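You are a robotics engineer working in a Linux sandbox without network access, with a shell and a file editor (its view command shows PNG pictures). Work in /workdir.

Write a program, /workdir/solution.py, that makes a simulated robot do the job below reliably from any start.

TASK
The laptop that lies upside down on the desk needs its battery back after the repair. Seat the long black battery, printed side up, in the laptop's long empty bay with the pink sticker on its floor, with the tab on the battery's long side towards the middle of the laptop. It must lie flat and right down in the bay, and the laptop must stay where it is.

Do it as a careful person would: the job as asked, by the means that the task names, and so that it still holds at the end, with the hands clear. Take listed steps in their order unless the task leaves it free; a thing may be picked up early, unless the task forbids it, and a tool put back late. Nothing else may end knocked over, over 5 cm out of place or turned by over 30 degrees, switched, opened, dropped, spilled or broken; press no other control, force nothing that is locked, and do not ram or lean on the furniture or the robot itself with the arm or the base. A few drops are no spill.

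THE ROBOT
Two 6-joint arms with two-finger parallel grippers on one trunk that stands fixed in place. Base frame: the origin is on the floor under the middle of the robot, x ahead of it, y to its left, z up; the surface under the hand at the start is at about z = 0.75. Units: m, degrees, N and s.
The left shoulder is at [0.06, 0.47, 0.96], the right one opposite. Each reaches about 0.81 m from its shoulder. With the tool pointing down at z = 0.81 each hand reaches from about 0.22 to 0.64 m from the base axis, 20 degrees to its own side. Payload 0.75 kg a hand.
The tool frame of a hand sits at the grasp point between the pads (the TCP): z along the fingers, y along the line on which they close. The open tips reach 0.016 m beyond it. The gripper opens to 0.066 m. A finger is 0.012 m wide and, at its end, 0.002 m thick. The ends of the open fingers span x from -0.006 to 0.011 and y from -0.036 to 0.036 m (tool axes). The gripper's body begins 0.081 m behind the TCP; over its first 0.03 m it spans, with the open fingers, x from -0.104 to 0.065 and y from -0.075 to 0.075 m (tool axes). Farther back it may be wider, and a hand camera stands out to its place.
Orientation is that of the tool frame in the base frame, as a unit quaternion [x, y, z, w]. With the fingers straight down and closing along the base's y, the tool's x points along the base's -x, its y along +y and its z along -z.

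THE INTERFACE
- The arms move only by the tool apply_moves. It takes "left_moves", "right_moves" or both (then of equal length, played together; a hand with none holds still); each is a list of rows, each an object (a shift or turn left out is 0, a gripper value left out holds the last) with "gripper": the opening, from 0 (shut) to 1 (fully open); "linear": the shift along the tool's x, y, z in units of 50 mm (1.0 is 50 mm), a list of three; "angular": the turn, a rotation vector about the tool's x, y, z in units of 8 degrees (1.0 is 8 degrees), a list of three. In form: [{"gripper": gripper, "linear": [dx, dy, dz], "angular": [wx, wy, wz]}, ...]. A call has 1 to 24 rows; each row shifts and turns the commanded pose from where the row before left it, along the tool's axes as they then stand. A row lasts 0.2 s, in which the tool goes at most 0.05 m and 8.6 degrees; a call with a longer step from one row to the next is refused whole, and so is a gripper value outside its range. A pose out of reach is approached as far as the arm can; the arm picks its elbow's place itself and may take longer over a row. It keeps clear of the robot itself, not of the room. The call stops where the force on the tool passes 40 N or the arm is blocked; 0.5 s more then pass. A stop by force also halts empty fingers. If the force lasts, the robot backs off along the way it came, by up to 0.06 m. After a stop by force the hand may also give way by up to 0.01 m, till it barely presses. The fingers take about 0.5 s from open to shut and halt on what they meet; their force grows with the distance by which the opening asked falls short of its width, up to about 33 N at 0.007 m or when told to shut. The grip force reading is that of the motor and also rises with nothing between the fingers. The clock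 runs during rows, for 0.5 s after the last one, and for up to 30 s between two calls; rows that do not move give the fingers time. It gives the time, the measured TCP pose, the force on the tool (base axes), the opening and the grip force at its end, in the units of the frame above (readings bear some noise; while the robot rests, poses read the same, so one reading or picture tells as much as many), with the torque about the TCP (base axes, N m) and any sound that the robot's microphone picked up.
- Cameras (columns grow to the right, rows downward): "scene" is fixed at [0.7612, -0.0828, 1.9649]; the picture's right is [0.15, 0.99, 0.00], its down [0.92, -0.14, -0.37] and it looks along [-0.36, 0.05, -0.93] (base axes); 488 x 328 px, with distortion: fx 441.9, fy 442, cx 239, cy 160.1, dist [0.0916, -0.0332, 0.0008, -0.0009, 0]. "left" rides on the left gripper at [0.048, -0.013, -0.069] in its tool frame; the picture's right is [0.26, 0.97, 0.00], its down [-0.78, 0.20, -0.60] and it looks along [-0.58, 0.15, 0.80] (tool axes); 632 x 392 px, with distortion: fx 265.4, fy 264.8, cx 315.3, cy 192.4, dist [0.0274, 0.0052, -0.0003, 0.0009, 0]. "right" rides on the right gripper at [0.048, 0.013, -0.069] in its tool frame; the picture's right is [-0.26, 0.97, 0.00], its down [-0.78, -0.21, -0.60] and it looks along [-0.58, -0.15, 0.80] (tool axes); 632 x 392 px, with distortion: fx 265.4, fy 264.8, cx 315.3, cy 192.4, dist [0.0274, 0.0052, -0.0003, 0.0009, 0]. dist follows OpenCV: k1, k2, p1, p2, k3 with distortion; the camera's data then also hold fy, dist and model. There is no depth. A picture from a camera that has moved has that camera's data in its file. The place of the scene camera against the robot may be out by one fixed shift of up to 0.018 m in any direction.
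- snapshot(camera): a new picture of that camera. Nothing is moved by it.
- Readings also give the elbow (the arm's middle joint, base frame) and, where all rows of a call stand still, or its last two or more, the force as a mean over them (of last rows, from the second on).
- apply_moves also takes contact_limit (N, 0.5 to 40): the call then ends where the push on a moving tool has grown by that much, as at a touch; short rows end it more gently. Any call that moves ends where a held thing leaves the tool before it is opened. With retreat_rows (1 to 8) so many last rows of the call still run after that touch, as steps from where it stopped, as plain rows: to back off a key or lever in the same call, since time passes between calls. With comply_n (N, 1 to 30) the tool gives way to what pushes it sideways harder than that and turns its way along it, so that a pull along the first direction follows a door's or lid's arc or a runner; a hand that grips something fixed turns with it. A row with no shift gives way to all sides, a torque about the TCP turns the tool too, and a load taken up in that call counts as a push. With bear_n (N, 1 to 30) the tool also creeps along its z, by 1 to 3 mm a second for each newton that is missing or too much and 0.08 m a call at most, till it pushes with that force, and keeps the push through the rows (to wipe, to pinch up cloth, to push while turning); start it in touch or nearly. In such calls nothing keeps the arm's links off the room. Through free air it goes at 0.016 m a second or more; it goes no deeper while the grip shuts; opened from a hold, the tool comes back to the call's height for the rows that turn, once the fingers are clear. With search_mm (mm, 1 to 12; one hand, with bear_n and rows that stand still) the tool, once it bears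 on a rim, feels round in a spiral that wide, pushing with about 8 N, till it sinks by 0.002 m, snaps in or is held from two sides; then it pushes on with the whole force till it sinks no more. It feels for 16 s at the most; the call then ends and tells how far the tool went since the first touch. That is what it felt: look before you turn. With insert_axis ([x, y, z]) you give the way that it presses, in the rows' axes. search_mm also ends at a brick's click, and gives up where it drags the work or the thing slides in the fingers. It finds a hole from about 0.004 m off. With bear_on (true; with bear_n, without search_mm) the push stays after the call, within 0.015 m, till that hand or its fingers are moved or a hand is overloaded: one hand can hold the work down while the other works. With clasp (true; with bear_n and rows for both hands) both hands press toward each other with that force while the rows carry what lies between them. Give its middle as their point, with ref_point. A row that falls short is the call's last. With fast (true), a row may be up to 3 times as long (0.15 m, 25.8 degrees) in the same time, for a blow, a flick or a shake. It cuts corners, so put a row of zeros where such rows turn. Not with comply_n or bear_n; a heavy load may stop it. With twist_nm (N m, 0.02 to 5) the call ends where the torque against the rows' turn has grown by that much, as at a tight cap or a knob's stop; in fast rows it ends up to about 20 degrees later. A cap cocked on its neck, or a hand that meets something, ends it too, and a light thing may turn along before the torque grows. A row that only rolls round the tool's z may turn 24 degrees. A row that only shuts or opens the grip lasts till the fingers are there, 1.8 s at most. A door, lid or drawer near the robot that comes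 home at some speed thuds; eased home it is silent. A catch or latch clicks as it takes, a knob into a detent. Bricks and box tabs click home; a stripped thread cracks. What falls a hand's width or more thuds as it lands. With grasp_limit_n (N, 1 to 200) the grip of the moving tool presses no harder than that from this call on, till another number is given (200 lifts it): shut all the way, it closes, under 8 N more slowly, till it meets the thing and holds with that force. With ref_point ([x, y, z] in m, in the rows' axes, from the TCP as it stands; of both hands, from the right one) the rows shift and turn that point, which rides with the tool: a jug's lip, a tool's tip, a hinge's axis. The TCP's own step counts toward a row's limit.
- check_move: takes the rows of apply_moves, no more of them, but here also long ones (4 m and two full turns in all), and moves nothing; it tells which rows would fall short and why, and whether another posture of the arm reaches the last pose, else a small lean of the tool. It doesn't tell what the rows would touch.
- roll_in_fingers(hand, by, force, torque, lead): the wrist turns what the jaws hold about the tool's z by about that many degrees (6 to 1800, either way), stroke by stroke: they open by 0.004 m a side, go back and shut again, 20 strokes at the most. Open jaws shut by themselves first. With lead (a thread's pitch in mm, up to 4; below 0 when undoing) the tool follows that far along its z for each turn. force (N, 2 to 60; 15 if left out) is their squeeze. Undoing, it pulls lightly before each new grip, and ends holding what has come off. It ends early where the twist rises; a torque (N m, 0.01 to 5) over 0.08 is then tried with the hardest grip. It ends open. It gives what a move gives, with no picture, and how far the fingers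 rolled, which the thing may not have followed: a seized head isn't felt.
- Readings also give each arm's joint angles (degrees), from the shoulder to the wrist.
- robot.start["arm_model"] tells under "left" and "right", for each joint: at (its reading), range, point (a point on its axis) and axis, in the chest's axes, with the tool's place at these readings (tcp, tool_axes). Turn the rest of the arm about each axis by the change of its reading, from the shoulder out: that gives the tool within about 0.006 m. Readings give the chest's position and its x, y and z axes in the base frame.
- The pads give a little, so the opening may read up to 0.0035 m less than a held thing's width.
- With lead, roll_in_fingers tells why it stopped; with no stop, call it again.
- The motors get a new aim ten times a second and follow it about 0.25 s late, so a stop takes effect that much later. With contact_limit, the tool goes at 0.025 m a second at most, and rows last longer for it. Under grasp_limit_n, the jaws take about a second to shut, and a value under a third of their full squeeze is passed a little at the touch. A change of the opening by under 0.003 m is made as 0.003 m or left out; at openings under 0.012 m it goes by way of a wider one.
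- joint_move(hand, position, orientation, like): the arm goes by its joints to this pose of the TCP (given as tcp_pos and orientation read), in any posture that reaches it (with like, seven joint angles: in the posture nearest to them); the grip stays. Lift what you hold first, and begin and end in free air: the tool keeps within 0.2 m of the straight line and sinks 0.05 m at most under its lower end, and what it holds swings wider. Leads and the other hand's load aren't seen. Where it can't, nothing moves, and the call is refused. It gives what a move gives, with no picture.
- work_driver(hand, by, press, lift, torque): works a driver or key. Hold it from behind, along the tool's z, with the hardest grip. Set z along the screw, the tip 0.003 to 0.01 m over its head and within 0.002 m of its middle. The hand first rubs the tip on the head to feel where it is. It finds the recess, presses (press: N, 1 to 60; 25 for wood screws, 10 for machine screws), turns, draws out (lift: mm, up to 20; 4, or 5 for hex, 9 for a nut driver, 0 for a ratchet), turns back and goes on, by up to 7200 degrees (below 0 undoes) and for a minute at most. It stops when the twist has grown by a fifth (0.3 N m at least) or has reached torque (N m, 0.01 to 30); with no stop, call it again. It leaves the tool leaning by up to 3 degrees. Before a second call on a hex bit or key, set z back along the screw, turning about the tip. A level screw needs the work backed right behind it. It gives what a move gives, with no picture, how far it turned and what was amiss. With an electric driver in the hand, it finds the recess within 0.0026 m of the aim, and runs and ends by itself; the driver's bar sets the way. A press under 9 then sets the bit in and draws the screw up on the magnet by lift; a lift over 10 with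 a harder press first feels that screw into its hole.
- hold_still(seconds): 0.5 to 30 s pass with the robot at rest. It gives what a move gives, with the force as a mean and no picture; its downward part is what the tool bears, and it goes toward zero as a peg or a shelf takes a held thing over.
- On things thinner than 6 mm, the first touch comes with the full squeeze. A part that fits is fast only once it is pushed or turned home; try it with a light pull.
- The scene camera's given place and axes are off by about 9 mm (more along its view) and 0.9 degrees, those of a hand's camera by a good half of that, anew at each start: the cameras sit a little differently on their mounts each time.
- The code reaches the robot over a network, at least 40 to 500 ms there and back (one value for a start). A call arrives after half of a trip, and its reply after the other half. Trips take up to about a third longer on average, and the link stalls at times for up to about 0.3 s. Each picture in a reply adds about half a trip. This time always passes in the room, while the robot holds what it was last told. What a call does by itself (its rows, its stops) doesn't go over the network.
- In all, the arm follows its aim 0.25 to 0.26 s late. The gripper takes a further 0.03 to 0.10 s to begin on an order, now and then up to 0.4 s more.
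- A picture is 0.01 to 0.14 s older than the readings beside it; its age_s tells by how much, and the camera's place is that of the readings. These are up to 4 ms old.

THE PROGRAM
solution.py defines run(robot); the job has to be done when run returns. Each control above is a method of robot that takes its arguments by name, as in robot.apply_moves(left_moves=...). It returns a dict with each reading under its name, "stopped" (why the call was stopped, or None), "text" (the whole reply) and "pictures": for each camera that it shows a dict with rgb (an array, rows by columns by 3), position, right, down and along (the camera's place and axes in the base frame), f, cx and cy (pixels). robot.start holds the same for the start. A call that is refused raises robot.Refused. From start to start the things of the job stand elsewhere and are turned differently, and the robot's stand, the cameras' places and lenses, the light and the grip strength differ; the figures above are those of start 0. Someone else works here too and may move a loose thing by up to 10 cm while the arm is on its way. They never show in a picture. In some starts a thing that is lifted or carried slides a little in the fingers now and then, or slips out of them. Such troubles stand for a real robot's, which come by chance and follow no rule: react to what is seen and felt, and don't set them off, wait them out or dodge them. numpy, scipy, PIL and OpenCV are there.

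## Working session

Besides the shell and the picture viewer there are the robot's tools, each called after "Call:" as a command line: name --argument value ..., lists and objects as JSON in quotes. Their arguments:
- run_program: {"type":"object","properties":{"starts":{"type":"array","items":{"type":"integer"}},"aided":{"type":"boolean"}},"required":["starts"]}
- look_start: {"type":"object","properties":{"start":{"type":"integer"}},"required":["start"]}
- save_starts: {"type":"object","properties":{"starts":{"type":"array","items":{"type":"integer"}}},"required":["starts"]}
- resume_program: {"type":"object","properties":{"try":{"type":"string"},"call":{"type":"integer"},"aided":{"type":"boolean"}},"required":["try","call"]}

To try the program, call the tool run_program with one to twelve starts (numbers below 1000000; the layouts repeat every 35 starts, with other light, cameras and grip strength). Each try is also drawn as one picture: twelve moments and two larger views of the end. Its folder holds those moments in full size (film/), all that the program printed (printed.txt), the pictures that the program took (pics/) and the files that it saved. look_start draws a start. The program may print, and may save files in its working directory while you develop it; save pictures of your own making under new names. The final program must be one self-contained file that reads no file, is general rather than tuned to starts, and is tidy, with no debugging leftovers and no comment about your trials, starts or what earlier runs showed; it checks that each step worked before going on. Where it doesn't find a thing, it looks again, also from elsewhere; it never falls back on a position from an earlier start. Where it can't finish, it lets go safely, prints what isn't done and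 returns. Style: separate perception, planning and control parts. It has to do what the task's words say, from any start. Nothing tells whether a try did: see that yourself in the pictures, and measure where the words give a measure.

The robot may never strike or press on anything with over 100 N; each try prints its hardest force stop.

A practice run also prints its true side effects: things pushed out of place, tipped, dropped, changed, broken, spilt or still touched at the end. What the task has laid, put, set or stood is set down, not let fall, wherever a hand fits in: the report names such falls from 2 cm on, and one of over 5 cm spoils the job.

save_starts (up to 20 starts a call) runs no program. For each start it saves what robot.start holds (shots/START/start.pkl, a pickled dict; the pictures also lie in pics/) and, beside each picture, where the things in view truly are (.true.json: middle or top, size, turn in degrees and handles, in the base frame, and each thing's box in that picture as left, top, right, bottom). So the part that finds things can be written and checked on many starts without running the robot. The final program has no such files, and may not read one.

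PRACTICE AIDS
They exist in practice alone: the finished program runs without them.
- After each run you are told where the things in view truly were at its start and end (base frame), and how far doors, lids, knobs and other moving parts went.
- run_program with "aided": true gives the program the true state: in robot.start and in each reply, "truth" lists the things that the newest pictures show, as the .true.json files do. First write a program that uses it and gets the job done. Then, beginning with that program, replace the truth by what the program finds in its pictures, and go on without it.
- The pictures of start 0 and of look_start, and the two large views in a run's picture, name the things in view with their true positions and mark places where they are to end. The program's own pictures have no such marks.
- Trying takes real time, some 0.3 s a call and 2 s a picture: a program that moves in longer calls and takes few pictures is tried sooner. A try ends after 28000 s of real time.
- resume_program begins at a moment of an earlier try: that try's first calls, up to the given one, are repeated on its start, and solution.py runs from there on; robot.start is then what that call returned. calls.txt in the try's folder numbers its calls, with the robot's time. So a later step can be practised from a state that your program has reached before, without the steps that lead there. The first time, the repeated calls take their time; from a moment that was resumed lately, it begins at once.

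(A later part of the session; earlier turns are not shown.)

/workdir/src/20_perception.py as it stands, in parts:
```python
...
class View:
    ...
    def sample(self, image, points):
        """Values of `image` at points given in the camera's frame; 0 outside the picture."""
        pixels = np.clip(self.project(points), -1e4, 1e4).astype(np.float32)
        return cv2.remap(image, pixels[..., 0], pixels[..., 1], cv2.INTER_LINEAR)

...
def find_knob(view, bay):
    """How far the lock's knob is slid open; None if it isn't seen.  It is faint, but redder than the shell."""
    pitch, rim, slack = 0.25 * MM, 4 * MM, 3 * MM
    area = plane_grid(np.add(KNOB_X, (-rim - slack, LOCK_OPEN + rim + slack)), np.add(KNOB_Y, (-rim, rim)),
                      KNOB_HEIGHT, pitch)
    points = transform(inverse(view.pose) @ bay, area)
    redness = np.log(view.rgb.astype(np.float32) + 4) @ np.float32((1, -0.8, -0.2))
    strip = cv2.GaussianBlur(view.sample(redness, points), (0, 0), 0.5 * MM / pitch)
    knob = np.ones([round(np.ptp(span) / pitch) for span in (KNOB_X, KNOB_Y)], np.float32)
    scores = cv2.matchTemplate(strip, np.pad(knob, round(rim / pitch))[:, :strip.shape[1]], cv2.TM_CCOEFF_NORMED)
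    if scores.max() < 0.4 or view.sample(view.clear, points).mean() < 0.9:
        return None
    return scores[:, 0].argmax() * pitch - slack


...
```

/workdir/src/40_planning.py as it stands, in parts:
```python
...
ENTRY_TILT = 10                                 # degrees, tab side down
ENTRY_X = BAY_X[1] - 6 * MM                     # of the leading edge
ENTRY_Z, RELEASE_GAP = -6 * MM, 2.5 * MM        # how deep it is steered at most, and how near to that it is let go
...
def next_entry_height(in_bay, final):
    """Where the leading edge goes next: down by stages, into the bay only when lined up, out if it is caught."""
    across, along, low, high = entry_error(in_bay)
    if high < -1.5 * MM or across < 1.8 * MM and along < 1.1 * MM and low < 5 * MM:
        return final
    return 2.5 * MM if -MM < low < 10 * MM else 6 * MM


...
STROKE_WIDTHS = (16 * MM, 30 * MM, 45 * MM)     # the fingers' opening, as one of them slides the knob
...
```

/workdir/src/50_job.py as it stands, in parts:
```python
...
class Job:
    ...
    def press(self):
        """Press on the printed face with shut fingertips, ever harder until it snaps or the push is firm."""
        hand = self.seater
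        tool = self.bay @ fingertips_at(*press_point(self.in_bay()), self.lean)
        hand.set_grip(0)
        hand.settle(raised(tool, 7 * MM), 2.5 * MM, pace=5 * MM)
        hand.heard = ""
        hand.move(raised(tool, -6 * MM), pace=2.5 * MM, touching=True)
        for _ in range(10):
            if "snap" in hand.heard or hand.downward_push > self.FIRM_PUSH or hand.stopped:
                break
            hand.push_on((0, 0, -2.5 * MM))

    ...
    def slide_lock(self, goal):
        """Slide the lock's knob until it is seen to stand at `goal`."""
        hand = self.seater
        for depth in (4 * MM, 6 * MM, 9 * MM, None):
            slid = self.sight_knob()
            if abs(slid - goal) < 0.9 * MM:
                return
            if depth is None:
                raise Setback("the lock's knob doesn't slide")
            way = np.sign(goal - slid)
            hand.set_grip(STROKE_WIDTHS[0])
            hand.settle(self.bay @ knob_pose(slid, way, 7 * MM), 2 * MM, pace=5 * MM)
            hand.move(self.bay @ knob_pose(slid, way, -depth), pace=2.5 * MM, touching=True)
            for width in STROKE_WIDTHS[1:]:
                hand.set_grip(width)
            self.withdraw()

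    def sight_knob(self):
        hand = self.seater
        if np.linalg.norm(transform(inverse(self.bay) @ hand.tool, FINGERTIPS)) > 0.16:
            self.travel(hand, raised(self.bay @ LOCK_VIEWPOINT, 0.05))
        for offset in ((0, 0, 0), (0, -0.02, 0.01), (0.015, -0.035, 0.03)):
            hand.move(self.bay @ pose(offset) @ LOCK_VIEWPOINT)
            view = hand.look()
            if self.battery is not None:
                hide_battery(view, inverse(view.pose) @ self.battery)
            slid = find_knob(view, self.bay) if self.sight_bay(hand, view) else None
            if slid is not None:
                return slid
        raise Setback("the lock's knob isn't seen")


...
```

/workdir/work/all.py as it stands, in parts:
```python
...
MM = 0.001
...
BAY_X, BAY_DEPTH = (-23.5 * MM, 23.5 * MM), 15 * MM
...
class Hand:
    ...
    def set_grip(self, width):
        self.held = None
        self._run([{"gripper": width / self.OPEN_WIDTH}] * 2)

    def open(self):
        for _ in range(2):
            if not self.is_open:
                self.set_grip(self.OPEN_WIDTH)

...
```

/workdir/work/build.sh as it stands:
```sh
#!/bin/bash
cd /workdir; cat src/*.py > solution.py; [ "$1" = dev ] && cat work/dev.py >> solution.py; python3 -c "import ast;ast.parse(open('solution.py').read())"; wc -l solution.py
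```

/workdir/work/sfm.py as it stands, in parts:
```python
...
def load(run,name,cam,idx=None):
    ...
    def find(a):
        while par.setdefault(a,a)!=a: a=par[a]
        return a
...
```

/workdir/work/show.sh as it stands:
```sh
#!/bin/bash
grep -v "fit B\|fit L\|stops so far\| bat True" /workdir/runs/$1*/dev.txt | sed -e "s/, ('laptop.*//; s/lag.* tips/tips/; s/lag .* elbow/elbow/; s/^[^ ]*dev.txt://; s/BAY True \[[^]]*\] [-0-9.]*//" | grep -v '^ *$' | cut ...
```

View /workdir/work/v.png

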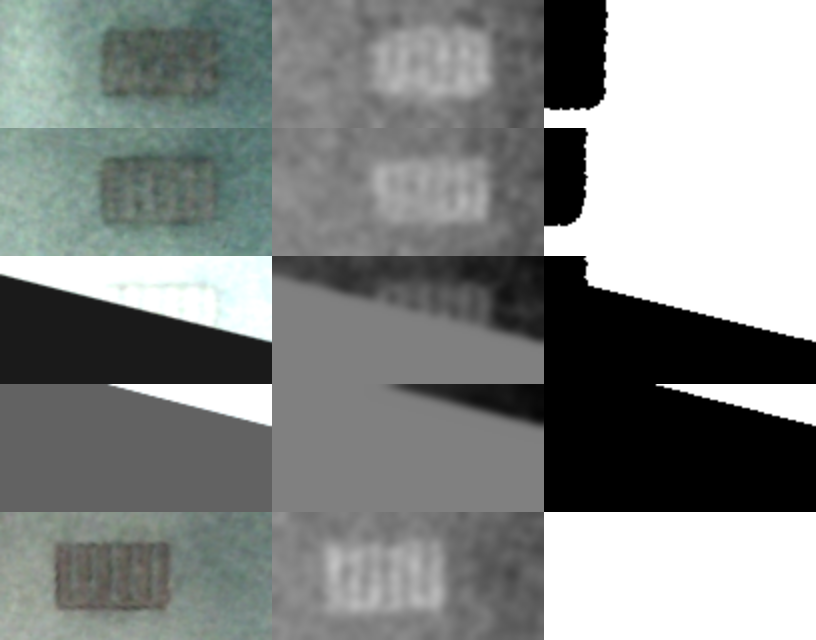

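```bash
cd /workdir; python3 - <<'E'
def edit(p,pairs):
    s=open(p).read()
    for a,b in pairs:
        assert s.count(a)==1,(p,a,s.count(a))
        s=s.replace(a,b)
    open(p,'w').write(s)
edit('src/20_perception.py',[("""    if scores.max() < 0.4 or view.sample(view.clear, points).mean() < 0.9:
        return None
    return scores[:, 0].argmax() * pitch - slack
""","""    in_picture = view.sample(np.ones_like(view.clear), points).all()
    return scores[:, 0].argmax() * pitch - slack if in_picture and scores.max() > 0.4 else None
""")])
edit('src/50_job.py',[("((0, 0, 0), (0, -0.02, 0.01), (0.015, -0.035, 0.03))","((0, 0, 0), (0, -0.012, 0.015), (0.015, 0.02, 0.02))")])
E
work/show.sh 043_start156 | grep -v NOTE | grep -B5 -A3 -m1 STOPPED | cut -c1-130; sed -n '/== hook_in/,/== push_home/p' runs/043_start162/dev.txt | grep "ENTRY\| l to" | sed 's/.*ENTRY/E/; s/.* l to.*miss/  m/; s/lag.*//' | paste - - | cut -c1-150
```

```text
 #6 grip 16 0.0161 0.2
 #7 l to [460.8 230.4 805.1] miss [-1.9  0.5 -2.8 -0.3  0.1  0.1] F [-13.5, 6.4, 3.3] elbow 82
 #8 l to [460.8 230.4 805.1] miss [-0.   0.4 -1.  -0.   0.3 -0. ] F [-16.6, 8.7, 1.8] elbow 81
 #9 l to [460.8 230.4 794.1] miss [ 3.5  0.8  6.9 -0.1 -0.2  0.1] F [-10.1, 7.2, 13.7] elbow 81
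 #10 grip 30 0.0283 0.1
   STOPPED stopped in row 1 (left hand): the force on the tool passed its limit at 40 N (the readings are from after the stop); th
 #11 grip 45 0.0409 0.1
 #12 l to [463.1 228.6 821.2] miss [-1.6  1.2 -1.  -0.2  0.3  0.1] F [1.8, -1.0, -9.5] elbow 81
 #13 grip 66 0.0659 0.0
  m [-0.1 -1.2  2.2 -0.1  0.1  0.2] F [1.5, -2.5, -10.4] 	  m [-1.3 -5.2  4.2 -0.6  0.1 -0.2] F [17.0, -19.0, -6.8] 
  m [-1.1 -1.2 -0.3 -0.2 -0.1 -0.7] F [-7.2, 6.6, -0.6] 	E [ -1.5 -10.2   8.8  -0.5 -11.   -0.7] [ 4.9 10.6 12.  13.9]
  m [-0.5  1.2 -1.5  0.2 -0.2  0.1] F [-19.1, 16.0, -0.7] 	E [-0.2 -0.5  5.7  0.7 -0.2  0.1] [0.8 0.2 4.3 7.1]
  m [ 2.  -0.8  3.5 -0.2 -0.2 -0.2] F [3.5, -3.1, 1.6] 	E [ 2.5 -1.2 -0.  -0.8 -0.2 -0.4] [ 3.1  1.6 -1.9  1.1]
  m [ 0.4  0.7 -0.2 -0.5  0.4  0.1] F [1.9, -3.0, -11.7] 	E [-0.4  0.2  5.7 -0.4  0.2 -0. ] [0.5 0.1 4.9 6.2]
  m [ 3.1  1.   3.3 -0.1 -0.2  0. ] F [-0.1, -0.2, 2.8] 	E [ 3.2  0.2  0.1 -0.1 -0.3  0. ] [ 3.3  0.2 -0.6 -0.1]
  m [ 2.4  0.7  1.4  0.  -0.1 -0.1] F [10.8, -8.9, -11.3] 	E [ 1.6  0.9  4.4 -0.2 -0.2 -0.1] [2.5 0.8 3.7 4.4]
  m [ 2.   0.8  2.2 -0.1 -0.2  0. ] F [0.9, 0.4, 2.1] 	E [ 1.2 -0.5  4.6  0.6 -0.5  0.2] [2.3 0.3 3.4 5.5]
  m [ 0.6 -1.8  2.7  0.2 -0.4  0.2] F [15.2, -14.0, -9.6] 	E [ 0.1 -1.9  5.2 -0.4 -0.3  0. ] [1.3 2.  4.4 6. ]
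  m [-1.2 -0.4 -2.5 -0.   0.4  0.1] F [-5.3, 4.8, 2.0] 	E [-0.8 -1.2 -0.4  0.   0.2  0. ] [ 1.   1.1 -0.4 -0.3]
  m [-0.8 -1.3 -1.  -0.2 -0.1  0.1] F [19.5, -19.0, -9.2] 	E [-0.4 -1.4  1.2 -0.7 -0.2 -0.1] [0.1 1.7 0.  2.6]
  m [-0.7  0.6 -2.3 -0.2 -0.1  0.1] F [-11.7, 10.8, 0.1] 	E [-0.8 -0.   0.5 -0.3 -0.  -0.1] [0.8 0.2 0.  1.2]
  m [-1.7  1.8 -0.8  0.2  0.5 -0.2] F [-13.2, 12.0, 1.7] 	E [-0.5  1.4 -4.4 -0.5  0.5 -0.3] [ 1.7  1.1 -5.4 -3.5]
```

```bash
cd /workdir; python3 - <<'E'
import pickle,glob,re,numpy as np
for d in sorted(glob.glob('runs/043_*')+glob.glob('runs/041_*')):
    st,S=pickle.load(open(d+'/state.pkl','rb')); out=[]
    for l in open(d+'/dev.txt'):
        m=re.match(r' #(\d+) grip (30|45) ',l)
        if m:
            r=S[int(m[1])][0][0]['reading']; out.append(f"{m[2]}:{'♪' if r.get('heard') else ' '}{r['left_ft_force'][0]:5.0f}/{r['left_ft_force'][2]:2.0f}")
    pz=[l for l in open(d+'/dev.txt')]
    sn=[re.search(r'\[[^]]*\]',pz[i+1][pz[i+1].find('F [' if ' to ' in pz[i+1] else 'push_on'):])[0] for i,l in enumerate(pz) if 'heard: snap' in l]
    print(d[-3:],' '.join(out),sn)
E
```

```text
148 30:♪   -5/ 1 45:    -5/ 2 30:♪    0/ 1 45:     2/ 0 ['[-3.1, 2.9, 17.7]']
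152 30:♪  -23/11 45:   -13/11 30:♪    2/12 45:   -12/ 9 ['[-16.7, 13.4, 9.5]']
154 30:♪    0/14 45:    -6/12 30:♪    0/10 45:   -10/ 7 ['[4.3, 0.2, 16.3]']Traceback (most recent call last):
  File "<stdin>", line 9, in <module>
TypeError: 'NoneType' object is not subscriptable
```

```bash
cd /workdir; python3 - <<'E'
import pickle,glob,re,numpy as np
for d in sorted(glob.glob('runs/043_*')+glob.glob('runs/039_*')):
    st,S=pickle.load(open(d+'/state.pkl','rb')); out=[]; sn=[]
    for l in open(d+'/dev.txt'):
        m=re.match(r' #(\d+) grip (30|45) ',l)
        if m:
            r=S[int(m[1])][0][0]['reading']; out.append(f"{m[2]}:{'♪' if r.get('heard') else ' '}{r['left_ft_force'][0]:4.0f}/{r['left_ft_force'][2]:2.0f}")
    for n,v in S.items():
        if n!='spot' and 'snap' in str(v[0][0]['reading'].get('heard')): sn.append(v[0][0]['reading']['left_ft_force'])
    print(d[-3:],' '.join(out),sn[:1])
E
```

```text
140 30:♪  -6/11 45:   -4/16 30:  -10/12 45:♪   7/14 [[-15.3, 16.0, 19.7]]
145 30:♪ -22/ 9 45:  -10/13 30:   -2/12 45:♪  -6/ 9 [[-4.1, 4.5, 18.0]]
146 30:♪ -10/14 45:   -7/16 30:   -3/13 45:♪   0/13 [[-15.3, 18.4, 17.6]]
147 30:♪   0/14 45:   -2/12 30:♪  -1/15 45:    0/10 [[-15.6, 17.4, 9.8]]
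148 30:♪  -6/ 1 45:   -5/ 2 30:♪  -8/-0 45:  -10/-0 []
149 30:♪   2/14 45:   -3/ 9 [[-9.1, 8.3, 21.3]]
150 30:♪ -10/10 45:   -8/10 30:♪  -0/15 45:   -3/12 [[-5.2, 2.0, 19.1]]
151 30:♪   2/ 3 45:    2/ 4 30:♪   2/ 2 45:   -8/ 0 [[-16.8, 10.3, 19.6]]
152 30:♪ -19/ 9 45:    0/15 30:♪   4/11 45:♪  -2/ 8 []
153 30:♪   0/ 3 45:   -4/ 4 30:♪   2/ 1 45:   -2/ 1 [[-14.6, 14.4, 19.3]]
154 30:♪  -1/14 45:   -8/12 30:♪ -11/ 8 45:   -2/ 9 []
155 30:♪   0/ 2 45:   -2/ 3 30:♪   1/ 1 45:    2/-0 [[11.1, -8.2, 14.8]]
156 30:♪  -4/17 45:    3/-5 30:♪  -2/12 45:    1/ 9 [[-3.7, 4.3, 21.7]]
157 30:♪ -10/12 45:  -16/11 30:♪   2/13 45:    7/11 [[-6.8, 4.8, 20.6]]
158 30:♪  -2/15 45:   -9/17 [[-7.3, 5.0, 22.7]]
159 30:♪   3/ 2 45:    2/ 2 30:♪   2/ 1 45:    4/ 2 [[-8.4, 8.9, 19.4]]
160 30:♪ -21/ 6 45:   -7/ 6 30:   13/13 45:♪   2/10 [[-18.3, 14.0, 11.1]]
161 30:♪ -16/12 45:  -14/15 30:♪   2/-1 45:    8/ 2 [[-1.2, 3.9, 18.4]]
162 30:♪  -7/13 45:   -7/15 30:   -5/11 45:♪  -3/10 [[-14.7, 12.9, 20.7]]
163 30:♪  -8/13 45:  -16/13 30:♪  -7/13 45:   -2/11 [[-3.1, 5.1, 18.1]]
164 30:♪  -7/11 45:  -12/10 30:♪   4/ 1 45:    5/ 0 [[-2.5, 4.2, 17.6]]
165 30:♪  -1/ 4 45:   -6/ 2 30:♪  -3/ 0 45:    6/ 1 [[3.0, -1.0, 17.4]]
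```

```bash
cd /workdir; python3 - <<'E'
def edit(p,pairs):
    s=open(p).read()
    for a,b in pairs:
        assert s.count(a)==1,(p,a,s.count(a))
        s=s.replace(a,b)
    open(p,'w').write(s)
edit('src/50_job.py',[("""            for width in STROKE_WIDTHS[1:]:
                hand.set_grip(width)
""","""            hand.heard = ""
            for width in STROKE_WIDTHS[1:]:
                if "click" not in hand.heard:
                    hand.set_grip(width)
""")])
edit('src/40_planning.py',[("ENTRY_X = BAY_X[1] - 6 * MM ","ENTRY_X = BAY_X[1] - 5 * MM "),("across < 1.8 * MM","across < 2.3 * MM")])
E
work/build.sh dev
```

```text
1759 solution.py
```

Call:
run_program --starts '[166,167,168,169,170,171,172,173,174]'

```text
start 166: the program ran to its end; ended at 193 s after 111 calls; force stops 0; side effects: none; picture: runs/044_start166/film.png
truly, at the start (base frame, m): laptop battery middle [0.393, -0.21, 0.759], turned 131.0 degrees; battery bay top [0.43, 0.078, 0.766], turned -90.0 degrees; memory clip on the battery side middle [0.48, 0.12, 0.777], slid to 0.0 (shut 0.0, open 0.004); battery lock slider middle [0.461, 0.175, 0.777], slid to 0.0 (shut 0.0, open 0.006); blue memory module middle [0.515, 0.11, 0.775], turned -90.0 degrees; laptop middle [0.52, 0.118, 0.771], turned -90.0 degrees; laptop lid middle [0.52, 0.117, 0.754], turned to -0.0 degrees (shut 0.0, open 130.0); white antenna wire middle [0.574, 0.112, 0.782]; black antenna wire middle [0.578, 0.115, 0.782]; cross head screwdriver middle [0.524, -0.4, 0.758], turned -90.0 degrees
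truly, at the end (base frame, m): laptop battery middle [0.435, 0.077, 0.775], turned -90.0 degrees; battery bay top [0.43, 0.077, 0.766], turned -90.0 degrees; cross head screwdriver middle [0.524, -0.4, 0.758], turned -90.0 degrees; battery lock slider middle [0.461, 0.175, 0.777], slid to 0.0001 (shut 0.0, open 0.006); brown notebook cover middle [0.636, -0.485, 0.765], turned to -0.0 degrees (shut 0.0, open 180.0); brown notebook middle [0.636, -0.485, 0.761], turned -78.0 degrees; memory clip on the battery side middle [0.48, 0.12, 0.777], slid to 0.0 (shut 0.0, open 0.004); laptop middle [0.52, 0.118, 0.771], turned -90.0 degrees; blue memory module middle [0.515, 0.11, 0.775], turned -90.0 degrees; laptop lid middle [0.52, 0.117, 0.754], turned to -0.0 degrees (shut 0.0, open 130.0); green notebook cover middle [0.689, -0.535, 0.757], turned to -0.0 degrees (shut 0.0, open 180.0)
truly, parts that move: memory clip on the battery side slides from 0 (shut) to 4 (open) mm: 0 at the start, 0 to 0 on the way, 0 at the end; battery lock slider slides from 0 (shut) to 6 (open) mm: 0 at the start, 0 to 6 on the way, 0.1 at the end; laptop lid turns from 0 (shut) to 130 (open) degrees: -0 at the start, -0 to -0 on the way, -0 at the end; brown notebook cover turns from 0 (shut) to 180 (open) degrees: -0 at the start, -0 to -0 on the way, -0 at the end; green notebook cover turns from 0 (shut) to 180 (open) degrees: -0 at the start, -0 to -0 on the way, -0 at the end; memory clip on the disk side slides from 0 (shut) to 4 (open) mm: 0 at the start, 0 to 0 on the way, 0 at the end
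Setback: the battery went out of sight.
The battery is seated and its lock is shut again.

start 167: the program ran to its end; ended at 228 s after 137 calls; force stops 0; side effects: none; picture: runs/044_start167/film.png
truly, at the start (base frame, m): laptop battery middle [0.518, -0.194, 0.759], turned 43.0 degrees; battery bay top [0.43, 0.127, 0.766], turned -90.0 degrees; memory clip on the battery side middle [0.48, 0.17, 0.777], slid to 0.0 (shut 0.0, open 0.004); battery lock slider middle [0.461, 0.225, 0.777], slid to 0.0 (shut 0.0, open 0.006); blue memory module middle [0.515, 0.159, 0.775], turned -90.0 degrees; laptop middle [0.52, 0.167, 0.771], turned -90.0 degrees; laptop lid middle [0.52, 0.167, 0.754], turned to -0.0 degrees (shut 0.0, open 130.0); white antenna wire middle [0.574, 0.162, 0.782]; cross head screwdriver middle [0.523, -0.35, 0.758], turned -90.0 degrees; black antenna wire middle [0.578, 0.165, 0.782]; usb charger middle [0.704, -0.238, 0.764], turned 124.0 degrees
truly, at the end (base frame, m): laptop battery middle [0.435, 0.127, 0.775], turned -90.0 degrees; battery bay top [0.43, 0.127, 0.766], turned -90.0 degrees; battery lock slider middle [0.461, 0.225, 0.777], slid to -0.0 (shut 0.0, open 0.006); cross head screwdriver middle [0.523, -0.35, 0.758], turned -90.0 degrees; memory clip on the battery side middle [0.48, 0.17, 0.777], slid to 0.0 (shut 0.0, open 0.004); laptop middle [0.52, 0.167, 0.771], turned -90.0 degrees; brown notebook cover middle [0.636, -0.436, 0.765], turned to -0.0 degrees (shut 0.0, open 180.0); brown notebook middle [0.636, -0.435, 0.761], turned -78.0 degrees; blue memory module middle [0.515, 0.159, 0.775], turned -90.0 degrees; laptop lid middle [0.52, 0.167, 0.754], turned to -0.0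 degrees (shut 0.0, open 130.0); white antenna wire middle [0.574, 0.162, 0.782]; black antenna wire middle [0.578, 0.165, 0.782]; green notebook cover middle [0.689, -0.486, 0.757], turned to -0.0 degrees (shut 0.0, open 180.0); green notebook middle [0.689, -0.485, 0.753], turned -94.0 degrees
truly, parts that move: memory clip on the battery side slides from 0 (shut) to 4 (open) mm: 0 at the start, 0 to 0 on the way, 0 at the end; battery lock slider slides from 0 (shut) to 6 (open) mm: 0 at the start, 0 to 6 on the way, -0 at the end; laptop lid turns from 0 (shut) to 130 (open) degrees: -0 at the start, -0 to -0 on the way, -0 at the end; brown notebook cover turns from 0 (shut) to 180 (open) degrees: -0 at the start, -0 to -0 on the way, -0 at the end; green notebook cover turns from 0 (shut) to 180 (open) degrees: -0 at the start, -0 to -0 on the way, -0 at the end; memory clip on the disk side slides from 0 (shut) to 4 (open) mm: 0 at the start, 0 to 0 on the way, 0 at the end
Setback: the battery isn't seen in the fingers.
The battery is seated and its lock is shut again.

start 168: the program ran to its end; ended at 243 s after 130 calls; force stops 0; side effects: none; picture: runs/044_start168/film.png
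truly, at the start (base frame, m): laptop battery middle [0.509, -0.175, 0.759], turned 131.0 degrees; battery bay top [0.43, 0.177, 0.766], turned -90.0 degrees; memory clip on the battery side middle [0.48, 0.22, 0.777], slid to 0.0 (shut 0.0, open 0.004); battery lock slider middle [0.461, 0.275, 0.777], slid to 0.0 (shut 0.0, open 0.006); blue memory module middle [0.515, 0.209, 0.775], turned -90.0 degrees; laptop middle [0.52, 0.217, 0.771], turned -90.0 degrees; laptop lid middle [0.52, 0.217, 0.754], turned to -0.0 degrees (shut 0.0, open 130.0); white antenna wire middle [0.574, 0.212, 0.782]; black antenna wire middle [0.578, 0.215, 0.782]
truly, at the end (base frame, m): laptop battery middle [0.435, 0.177, 0.775], turned -90.0 degrees; battery bay top [0.43, 0.177, 0.766], turned -90.0 degrees; battery lock slider middle [0.461, 0.275, 0.777], slid to 0.0 (shut 0.0, open 0.006); memory clip on the battery side middle [0.48, 0.22, 0.777], slid to 0.0 (shut 0.0, open 0.004); laptop middle [0.52, 0.217, 0.771], turned -90.0 degrees; cross head screwdriver middle [0.523, -0.3, 0.758], turned -90.0 degrees; blue memory module middle [0.515, 0.209, 0.775], turned -90.0 degrees; white antenna wire middle [0.574, 0.212, 0.782]; brown notebook cover middle [0.636, -0.386, 0.765], turned to -0.0 degrees (shut 0.0, open 180.0); black antenna wire middle [0.578, 0.215, 0.782]; brown notebook middle [0.636, -0.385, 0.761], turned -78.0 degrees; green notebook cover middle [0.689, -0.436, 0.757], turned to -0.0 degrees (shut 0.0, open 180.0); green notebook middle [0.689, -0.435, 0.753], turned -94.0 degrees
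truly, parts that move: memory clip on the battery side slides from 0 (shut) to 4 (open) mm: 0 at the start, 0 to 0 on the way, 0 at the end; battery lock slider slides from 0 (shut) to 6 (open) mm: 0 at the start, 0 to 6 on the way, 0 at the end; laptop lid turns from 0 (shut) to 130 (open) degrees: -0 at the start, -0 to -0 on the way, -0 at the end; brown notebook cover turns from 0 (shut) to 180 (open) degrees: -0 at the start, -0 to -0 on the way, -0 at the end; green notebook cover turns from 0 (shut) to 180 (open) degrees: -0 at the start, -0 to -0 on the way, -0 at the end; memory clip on the disk side slides from 0 (shut) to 4 (open) mm: 0 at the start, 0 to 0 on the way, 0 at the end
The battery is seated and its lock is shut again.

start 169: the program ran to its end; ended at 234 s after 152 calls; force stops 0; side effects: none; picture: runs/044_start169/film.png
truly, at the start (base frame, m): laptop battery middle [0.274, -0.122, 0.759], turned 96.0 degrees; battery bay top [0.38, 0.127, 0.766], turned -90.0 degrees; memory clip on the battery side middle [0.43, 0.17, 0.777], slid to 0.0 (shut 0.0, open 0.004); battery lock slider middle [0.411, 0.225, 0.777], slid to 0.0 (shut 0.0, open 0.006); blue memory module middle [0.465, 0.159, 0.775], turned -90.0 degrees; laptop middle [0.47, 0.167, 0.771], turned -90.0 degrees; memory clip on the disk side middle [0.5, 0.17, 0.777], slid to 0.0 (shut 0.0, open 0.004); laptop lid middle [0.47, 0.167, 0.754], turned to -0.0 degrees (shut 0.0, open 130.0); white antenna wire middle [0.524, 0.162, 0.782]; black antenna wire middle [0.528, 0.165, 0.782]; cross head screwdriver middle [0.473, -0.35, 0.758], turned -90.0 degrees
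truly, at the end (base frame, m): laptop battery middle [0.385, 0.127, 0.775], turned -90.0 degrees; battery bay top [0.38, 0.127, 0.766], turned -90.0 degrees; cross head screwdriver middle [0.473, -0.35, 0.758], turned -90.0 degrees; battery lock slider middle [0.411, 0.225, 0.777], slid to -0.0 (shut 0.0, open 0.006); brown notebook cover middle [0.586, -0.436, 0.765], turned to -0.0 degrees (shut 0.0, open 180.0); brown notebook middle [0.586, -0.435, 0.761], turned -78.0 degrees; memory clip on the battery side middle [0.43, 0.17, 0.777], slid to 0.0 (shut 0.0, open 0.004); laptop middle [0.47, 0.167, 0.771], turned -90.0 degrees; blue memory module middle [0.465, 0.159, 0.775], turned -90.0 degrees; laptop lid middle [0.47, 0.167, 0.754], turned to -0.0 degrees (shut 0.0, open 130.0); green notebook cover middle [0.639, -0.486, 0.757], turned to -0.0 degrees (shut 0.0, open 180.0); green notebook middle [0.639, -0.485, 0.753], turned -94.0 degrees; white antenna wire middle [0.524, 0.162, 0.782]; black antenna wire middle [0.528, 0.165, 0.782]
truly, parts that move: memory clip on the battery side slides from 0 (shut) to 4 (open) mm: 0 at the start, 0 to 0 on the way, 0 at the end; battery lock slider slides from 0 (shut) to 6 (open) mm: 0 at the start, 0 to 6 on the way, -0 at the end; memory clip on the disk side slides from 0 (shut) to 4 (open) mm: 0 at the start, 0 to 0 on the way, 0 at the end; laptop lid turns from 0 (shut) to 130 (open) degrees: -0 at the start, -0 to -0 on the way, -0 at the end; brown notebook cover turns from 0 (shut) to 180 (open) degrees: -0 at the start, -0 to -0 on the way, -0 at the end; green notebook cover turns from 0 (shut) to 180 (open) degrees: -0 at the start, -0 to -0 on the way, -0 at the end
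Setback: the battery has been moved.
Setback: the battery slipped out of the fingers.
The battery is seated and its lock is shut again.

start 170: the program ran to its end; ended at 183 s after 112 calls; force stops 0; side effects: none; picture: runs/044_start170/film.png
truly, at the start (base frame, m): laptop battery middle [0.343, -0.056, 0.759], turned -93.0 degrees; battery bay top [0.43, 0.128, 0.766], turned -90.0 degrees; battery lock slider middle [0.461, 0.225, 0.777], slid to 0.0 (shut 0.0, open 0.006); memory clip on the battery side middle [0.48, 0.17, 0.777], slid to 0.0 (shut 0.0, open 0.004); blue memory module middle [0.515, 0.16, 0.775], turned -90.0 degrees; laptop middle [0.52, 0.168, 0.771], turned -90.0 degrees; laptop lid middle [0.52, 0.167, 0.754], turned to -0.0 degrees (shut 0.0, open 130.0); white antenna wire middle [0.574, 0.162, 0.782]; black antenna wire middle [0.578, 0.165, 0.782]
truly, at the end (base frame, m): laptop battery middle [0.435, 0.127, 0.775], turned -90.0 degrees; battery bay top [0.43, 0.127, 0.766], turned -90.0 degrees; battery lock slider middle [0.461, 0.225, 0.777], slid to -0.0 (shut 0.0, open 0.006); cross head screwdriver middle [0.524, -0.35, 0.758], turned -90.0 degrees; memory clip on the battery side middle [0.48, 0.17, 0.777], slid to 0.0 (shut 0.0, open 0.004); laptop middle [0.52, 0.167, 0.771], turned -90.0 degrees; brown notebook cover middle [0.636, -0.435, 0.765], turned to -0.0 degrees (shut 0.0, open 180.0); brown notebook middle [0.636, -0.435, 0.761], turned -78.0 degrees; blue memory module middle [0.515, 0.159, 0.775], turned -90.0 degrees; laptop lid middle [0.52, 0.167, 0.754], turned to -0.0 degrees (shut 0.0, open 130.0); white antenna wire middle [0.574, 0.162, 0.782]; black antenna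 wire middle [0.578, 0.165, 0.782]; green notebook cover middle [0.689, -0.485, 0.757], turned to -0.0 degrees (shut 0.0, open 180.0); green notebook middle [0.689, -0.485, 0.753], turned -94.0 degrees
truly, parts that move: battery lock slider slides from 0 (shut) to 6 (open) mm: 0 at the start, 0 to 6 on the way, -0 at the end; memory clip on the battery side slides from 0 (shut) to 4 (open) mm: 0 at the start, 0 to 0 on the way, 0 at the end; laptop lid turns from 0 (shut) to 130 (open) degrees: -0 at the start, -0 to -0 on the way, -0 at the end; brown notebook cover turns from 0 (shut) to 180 (open) degrees: -0 at the start, -0 to -0 on the way, -0 at the end; green notebook cover turns from 0 (shut) to 180 (open) degrees: -0 at the start, -0 to -0 on the way, -0 at the end; memory clip on the disk side slides from 0 (shut) to 4 (open) mm: 0 at the start, 0 to 0 on the way, 0 at the end
The battery is seated and its lock is shut again.

start 171: the program ran to its end; ended at 163 s after 94 calls; force stops 0; side effects: none; picture: runs/044_start171/film.png
truly, at the start (base frame, m): laptop battery middle [0.531, -0.198, 0.759], turned -82.0 degrees; battery bay top [0.48, 0.078, 0.766], turned -90.0 degrees; cross head screwdriver middle [0.574, -0.4, 0.758], turned -90.0 degrees; battery lock slider middle [0.511, 0.175, 0.777], slid to 0.0 (shut 0.0, open 0.006); usb charger middle [0.754, -0.288, 0.764], turned 124.0 degrees; brown notebook cover middle [0.686, -0.485, 0.765], turned to -0.0 degrees (shut 0.0, open 180.0); blue memory module middle [0.565, 0.11, 0.775], turned -90.0 degrees; brown notebook middle [0.686, -0.485, 0.761], turned -78.0 degrees; laptop middle [0.57, 0.118, 0.771], turned -90.0 degrees; white usb plug middle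 [0.792, -0.263, 0.764], turned 124.0 degrees; laptop lid middle [0.57, 0.117, 0.754], turned to -0.0 degrees (shut 0.0, open 130.0); white antenna wire middle [0.624, 0.112, 0.782]; black antenna wire middle [0.628, 0.115, 0.782]
truly, at the end (base frame, m): laptop battery middle [0.485, 0.077, 0.775], turned -90.0 degrees; battery bay top [0.48, 0.077, 0.766], turned -90.0 degrees; cross head screwdriver middle [0.574, -0.4, 0.758], turned -90.0 degrees; battery lock slider middle [0.511, 0.175, 0.777], slid to 0.0 (shut 0.0, open 0.006); brown notebook cover middle [0.686, -0.485, 0.765], turned to -0.0 degrees (shut 0.0, open 180.0); brown notebook middle [0.686, -0.485, 0.761], turned -78.0 degrees; memory clip on the battery side middle [0.53, 0.12, 0.777], slid to 0.0 (shut 0.0, open 0.004); laptop middle [0.57, 0.117, 0.771], turned -90.0 degrees
truly, parts that move: battery lock slider slides from 0 (shut) to 6 (open) mm: 0 at the start, 0 to 6 on the way, 0 at the end; brown notebook cover turns from 0 (shut) to 180 (open) degrees: -0 at the start, -0 to -0 on the way, -0 at the end; laptop lid turns from 0 (shut) to 130 (open) degrees: -0 at the start, -0 to -0 on the way, -0 at the end; memory clip on the battery side slides from 0 (shut) to 4 (open) mm: 0 at the start, 0 to 0 on the way, 0 at the end; memory clip on the disk side slides from 0 (shut) to 4 (open) mm: 0 at the start, 0 to 0 on the way, 0 at the end; green notebook cover turns from 0 (shut) to 180 (open) degrees: -0 at the start, -0 to -0 on the way, -0 at the end
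The battery is seated and its lock is shut again.

start 172: the program ran to its end; ended at 241 s after 116 calls; force stops 0; side effects: none; picture: runs/044_start172/film.png
truly, at the start (base frame, m): laptop battery middle [0.42, -0.183, 0.759], turned -163.0 degrees; battery bay top [0.48, 0.127, 0.766], turned -90.0 degrees; case screw middle [0.456, 0.01, 0.777], turned -90.0 degrees; memory clip on the battery side middle [0.53, 0.17, 0.777], slid to 0.0 (shut 0.0, open 0.004); battery lock slider middle [0.511, 0.225, 0.777], slid to 0.0 (shut 0.0, open 0.006); cross head screwdriver middle [0.573, -0.35, 0.758], turned -90.0 degrees; blue memory module middle [0.565, 0.159, 0.775], turned -90.0 degrees; laptop middle [0.57, 0.167, 0.771], turned -90.0 degrees; laptop lid middle [0.57, 0.167, 0.754], turned to -0.0 degrees (shut 0.0, open 130.0); white antenna wire middle [0.624, 0.162, 0.782]; black antenna wire middle [0.628, 0.165, 0.782]; brown notebook cover middle [0.686, -0.436, 0.765], turned to -0.0 degrees (shut 0.0, open 180.0); brown notebook middle [0.686, -0.435, 0.761], turned -78.0 degrees; usb charger middle [0.754, -0.238, 0.764], turned 124.0 degrees
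truly, at the end (base frame, m): laptop battery middle [0.485, 0.127, 0.775], turned -90.0 degrees; battery bay top [0.48, 0.127, 0.766], turned -90.0 degrees; battery lock slider middle [0.511, 0.225, 0.777], slid to 0.0 (shut 0.0, open 0.006); cross head screwdriver middle [0.573, -0.35, 0.758], turned -90.0 degrees; memory clip on the battery side middle [0.53, 0.17, 0.777], slid to 0.0 (shut 0.0, open 0.004); laptop middle [0.57, 0.167, 0.771], turned -90.0 degrees; blue memory module middle [0.565, 0.159, 0.775], turned -90.0 degrees; brown notebook cover middle [0.686, -0.436, 0.765], turned to -0.0 degrees (shut 0.0, open 180.0); brown notebook middle [0.686, -0.435, 0.761], turned -78.0 degrees; laptop lid middle [0.57, 0.167, 0.754], turned to -0.0 degrees (shut 0.0, open 130.0)
truly, parts that move: memory clip on the battery side slides from 0 (shut) to 4 (open) mm: 0 at the start, 0 to 0 on the way, 0 at the end; battery lock slider slides from 0 (shut) to 6 (open) mm: 0 at the start, 0 to 6 on the way, 0 at the end; laptop lid turns from 0 (shut) to 130 (open) degrees: -0 at the start, -0 to -0 on the way, -0 at the end; brown notebook cover turns from 0 (shut) to 180 (open) degrees: -0 at the start, -0 to -0 on the way, -0 at the end; memory clip on the disk side slides from 0 (shut) to 4 (open) mm: 0 at the start, 0 to 0 on the way, 0 at the end; green notebook cover turns from 0 (shut) to 180 (open) degrees: -0 at the start, -0 to -0 on the way, -0 at the end
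The battery is seated and its lock is shut again.

start 173: the program ran to its end; ended at 183 s after 107 calls; force stops 0; side effects: none; picture: runs/044_start173/film.png
truly, at the start (base frame, m): laptop battery middle [0.524, -0.165, 0.759], turned 47.0 degrees; battery bay top [0.48, 0.077, 0.766], turned -90.0 degrees; battery lock slider middle [0.511, 0.175, 0.777], slid to 0.0 (shut 0.0, open 0.006); memory clip on the battery side middle [0.53, 0.12, 0.777], slid to 0.0 (shut 0.0, open 0.004); blue memory module middle [0.565, 0.109, 0.775], turned -90.0 degrees; laptop middle [0.57, 0.117, 0.771], turned -90.0 degrees; case screw middle [0.456, -0.04, 0.777], turned -90.0 degrees; laptop lid middle [0.57, 0.117, 0.754], turned to -0.0 degrees (shut 0.0, open 130.0); white antenna wire middle [0.624, 0.112, 0.782]; black antenna wire middle [0.628, 0.115, 0.782]; cross head screwdriver middle [0.573, -0.4, 0.758], turned -90.0 degrees
truly, at the end (base frame, m): laptop battery middle [0.485, 0.077, 0.775], turned -90.0 degrees; battery bay top [0.48, 0.077, 0.766], turned -90.0 degrees; cross head screwdriver middle [0.573, -0.4, 0.758], turned -90.0 degrees; battery lock slider middle [0.511, 0.175, 0.777], slid to 0.0 (shut 0.0, open 0.006); memory clip on the battery side middle [0.53, 0.12, 0.777], slid to 0.0 (shut 0.0, open 0.004); brown notebook cover middle [0.686, -0.486, 0.765], turned to -0.0 degrees (shut 0.0, open 180.0); brown notebook middle [0.686, -0.485, 0.761], turned -78.0 degrees; laptop middle [0.57, 0.117, 0.771], turned -90.0 degrees
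truly, parts that move: battery lock slider slides from 0 (shut) to 6 (open) mm: 0 at the start, 0 to 6 on the way, 0 at the end; memory clip on the battery side slides from 0 (shut) to 4 (open) mm: 0 at the start, 0 to 0 on the way, 0 at the end; laptop lid turns from 0 (shut) to 130 (open) degrees: -0 at the start, -0 to -0 on the way, -0 at the end; brown notebook cover turns from 0 (shut) to 180 (open) degrees: -0 at the start, -0 to -0 on the way, -0 at the end; memory clip on the disk side slides from 0 (shut) to 4 (open) mm: 0 at the start, 0 to 0 on the way, 0 at the end; green notebook cover turns from 0 (shut) to 180 (open) degrees: -0 at the start, -0 to -0 on the way, -0 at the end
The battery is seated and its lock is shut again.

start 174: the program ran to its end; ended at 262 s after 155 calls; force stops 0; side effects: none; picture: runs/044_start174/film.png
truly, at the start (base frame, m): laptop battery middle [0.271, -0.05, 0.759], turned 108.0 degrees; battery bay top [0.38, 0.127, 0.766], turned -90.0 degrees; case screw middle [0.356, 0.01, 0.777], turned -90.0 degrees; memory clip on the battery side middle [0.43, 0.17, 0.777], slid to 0.0 (shut 0.0, open 0.004); battery lock slider middle [0.411, 0.225, 0.777], slid to 0.0 (shut 0.0, open 0.006); blue memory module middle [0.465, 0.159, 0.775], turned -90.0 degrees; laptop middle [0.47, 0.167, 0.771], turned -90.0 degrees; laptop lid middle [0.47, 0.167, 0.754], turned to -0.0 degrees (shut 0.0, open 130.0); white antenna wire middle [0.524, 0.162, 0.782]; black antenna wire middle [0.528, 0.165, 0.782]; cross head screwdriver middle [0.473, -0.35, 0.758], turned -90.0 degrees; usb charger middle [0.654, -0.238, 0.764], turned 124.0 degrees; white usb plug middle [0.692, -0.213, 0.764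], turned 124.0 degrees
truly, at the end (base frame, m): laptop battery middle [0.385, 0.127, 0.775], turned -90.0 degrees; battery bay top [0.38, 0.127, 0.766], turned -90.0 degrees; cross head screwdriver middle [0.473, -0.35, 0.758], turned -90.0 degrees; battery lock slider middle [0.411, 0.225, 0.777], slid to -0.0 (shut 0.0, open 0.006); brown notebook cover middle [0.586, -0.436, 0.765], turned to -0.0 degrees (shut 0.0, open 180.0); brown notebook middle [0.586, -0.435, 0.761], turned -78.0 degrees; memory clip on the battery side middle [0.43, 0.17, 0.777], slid to 0.0 (shut 0.0, open 0.004); laptop middle [0.47, 0.167, 0.771], turned -90.0 degrees; blue memory module middle [0.465, 0.159, 0.775], turned -90.0 degrees; laptop lid middle [0.47, 0.167, 0.754], turned to -0.0 degrees (shut 0.0, open 130.0); green notebook cover middle [0.639, -0.486, 0.757], turned to -0.0 degrees (shut 0.0, open 180.0); white antenna wire middle [0.524, 0.162, 0.782]; black antenna wire middle [0.528, 0.165, 0.782]; green notebook middle [0.639, -0.485, 0.753], turned -94.0 degrees
truly, parts that move: memory clip on the battery side slides from 0 (shut) to 4 (open) mm: 0 at the start, 0 to 0 on the way, 0 at the end; battery lock slider slides from 0 (shut) to 6 (open) mm: 0 at the start, 0 to 6 on the way, -0 at the end; laptop lid turns from 0 (shut) to 130 (open) degrees: -0 at the start, -0 to -0 on the way, -0 at the end; brown notebook cover turns from 0 (shut) to 180 (open) degrees: -0 at the start, -0 to -0 on the way, -0 at the end; green notebook cover turns from 0 (shut) to 180 (open) degrees: -0 at the start, -0 to -0 on the way, -0 at the end; memory clip on the disk side slides from 0 (shut) to 4 (open) mm: 0 at the start, 0 to 0 on the way, 0 at the end
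Setback: the battery went out of sight.
Setback: the battery slipped out of the fingers.
Setback: the battery slipped out of the fingers.
The battery is seated and its lock is shut again.
```

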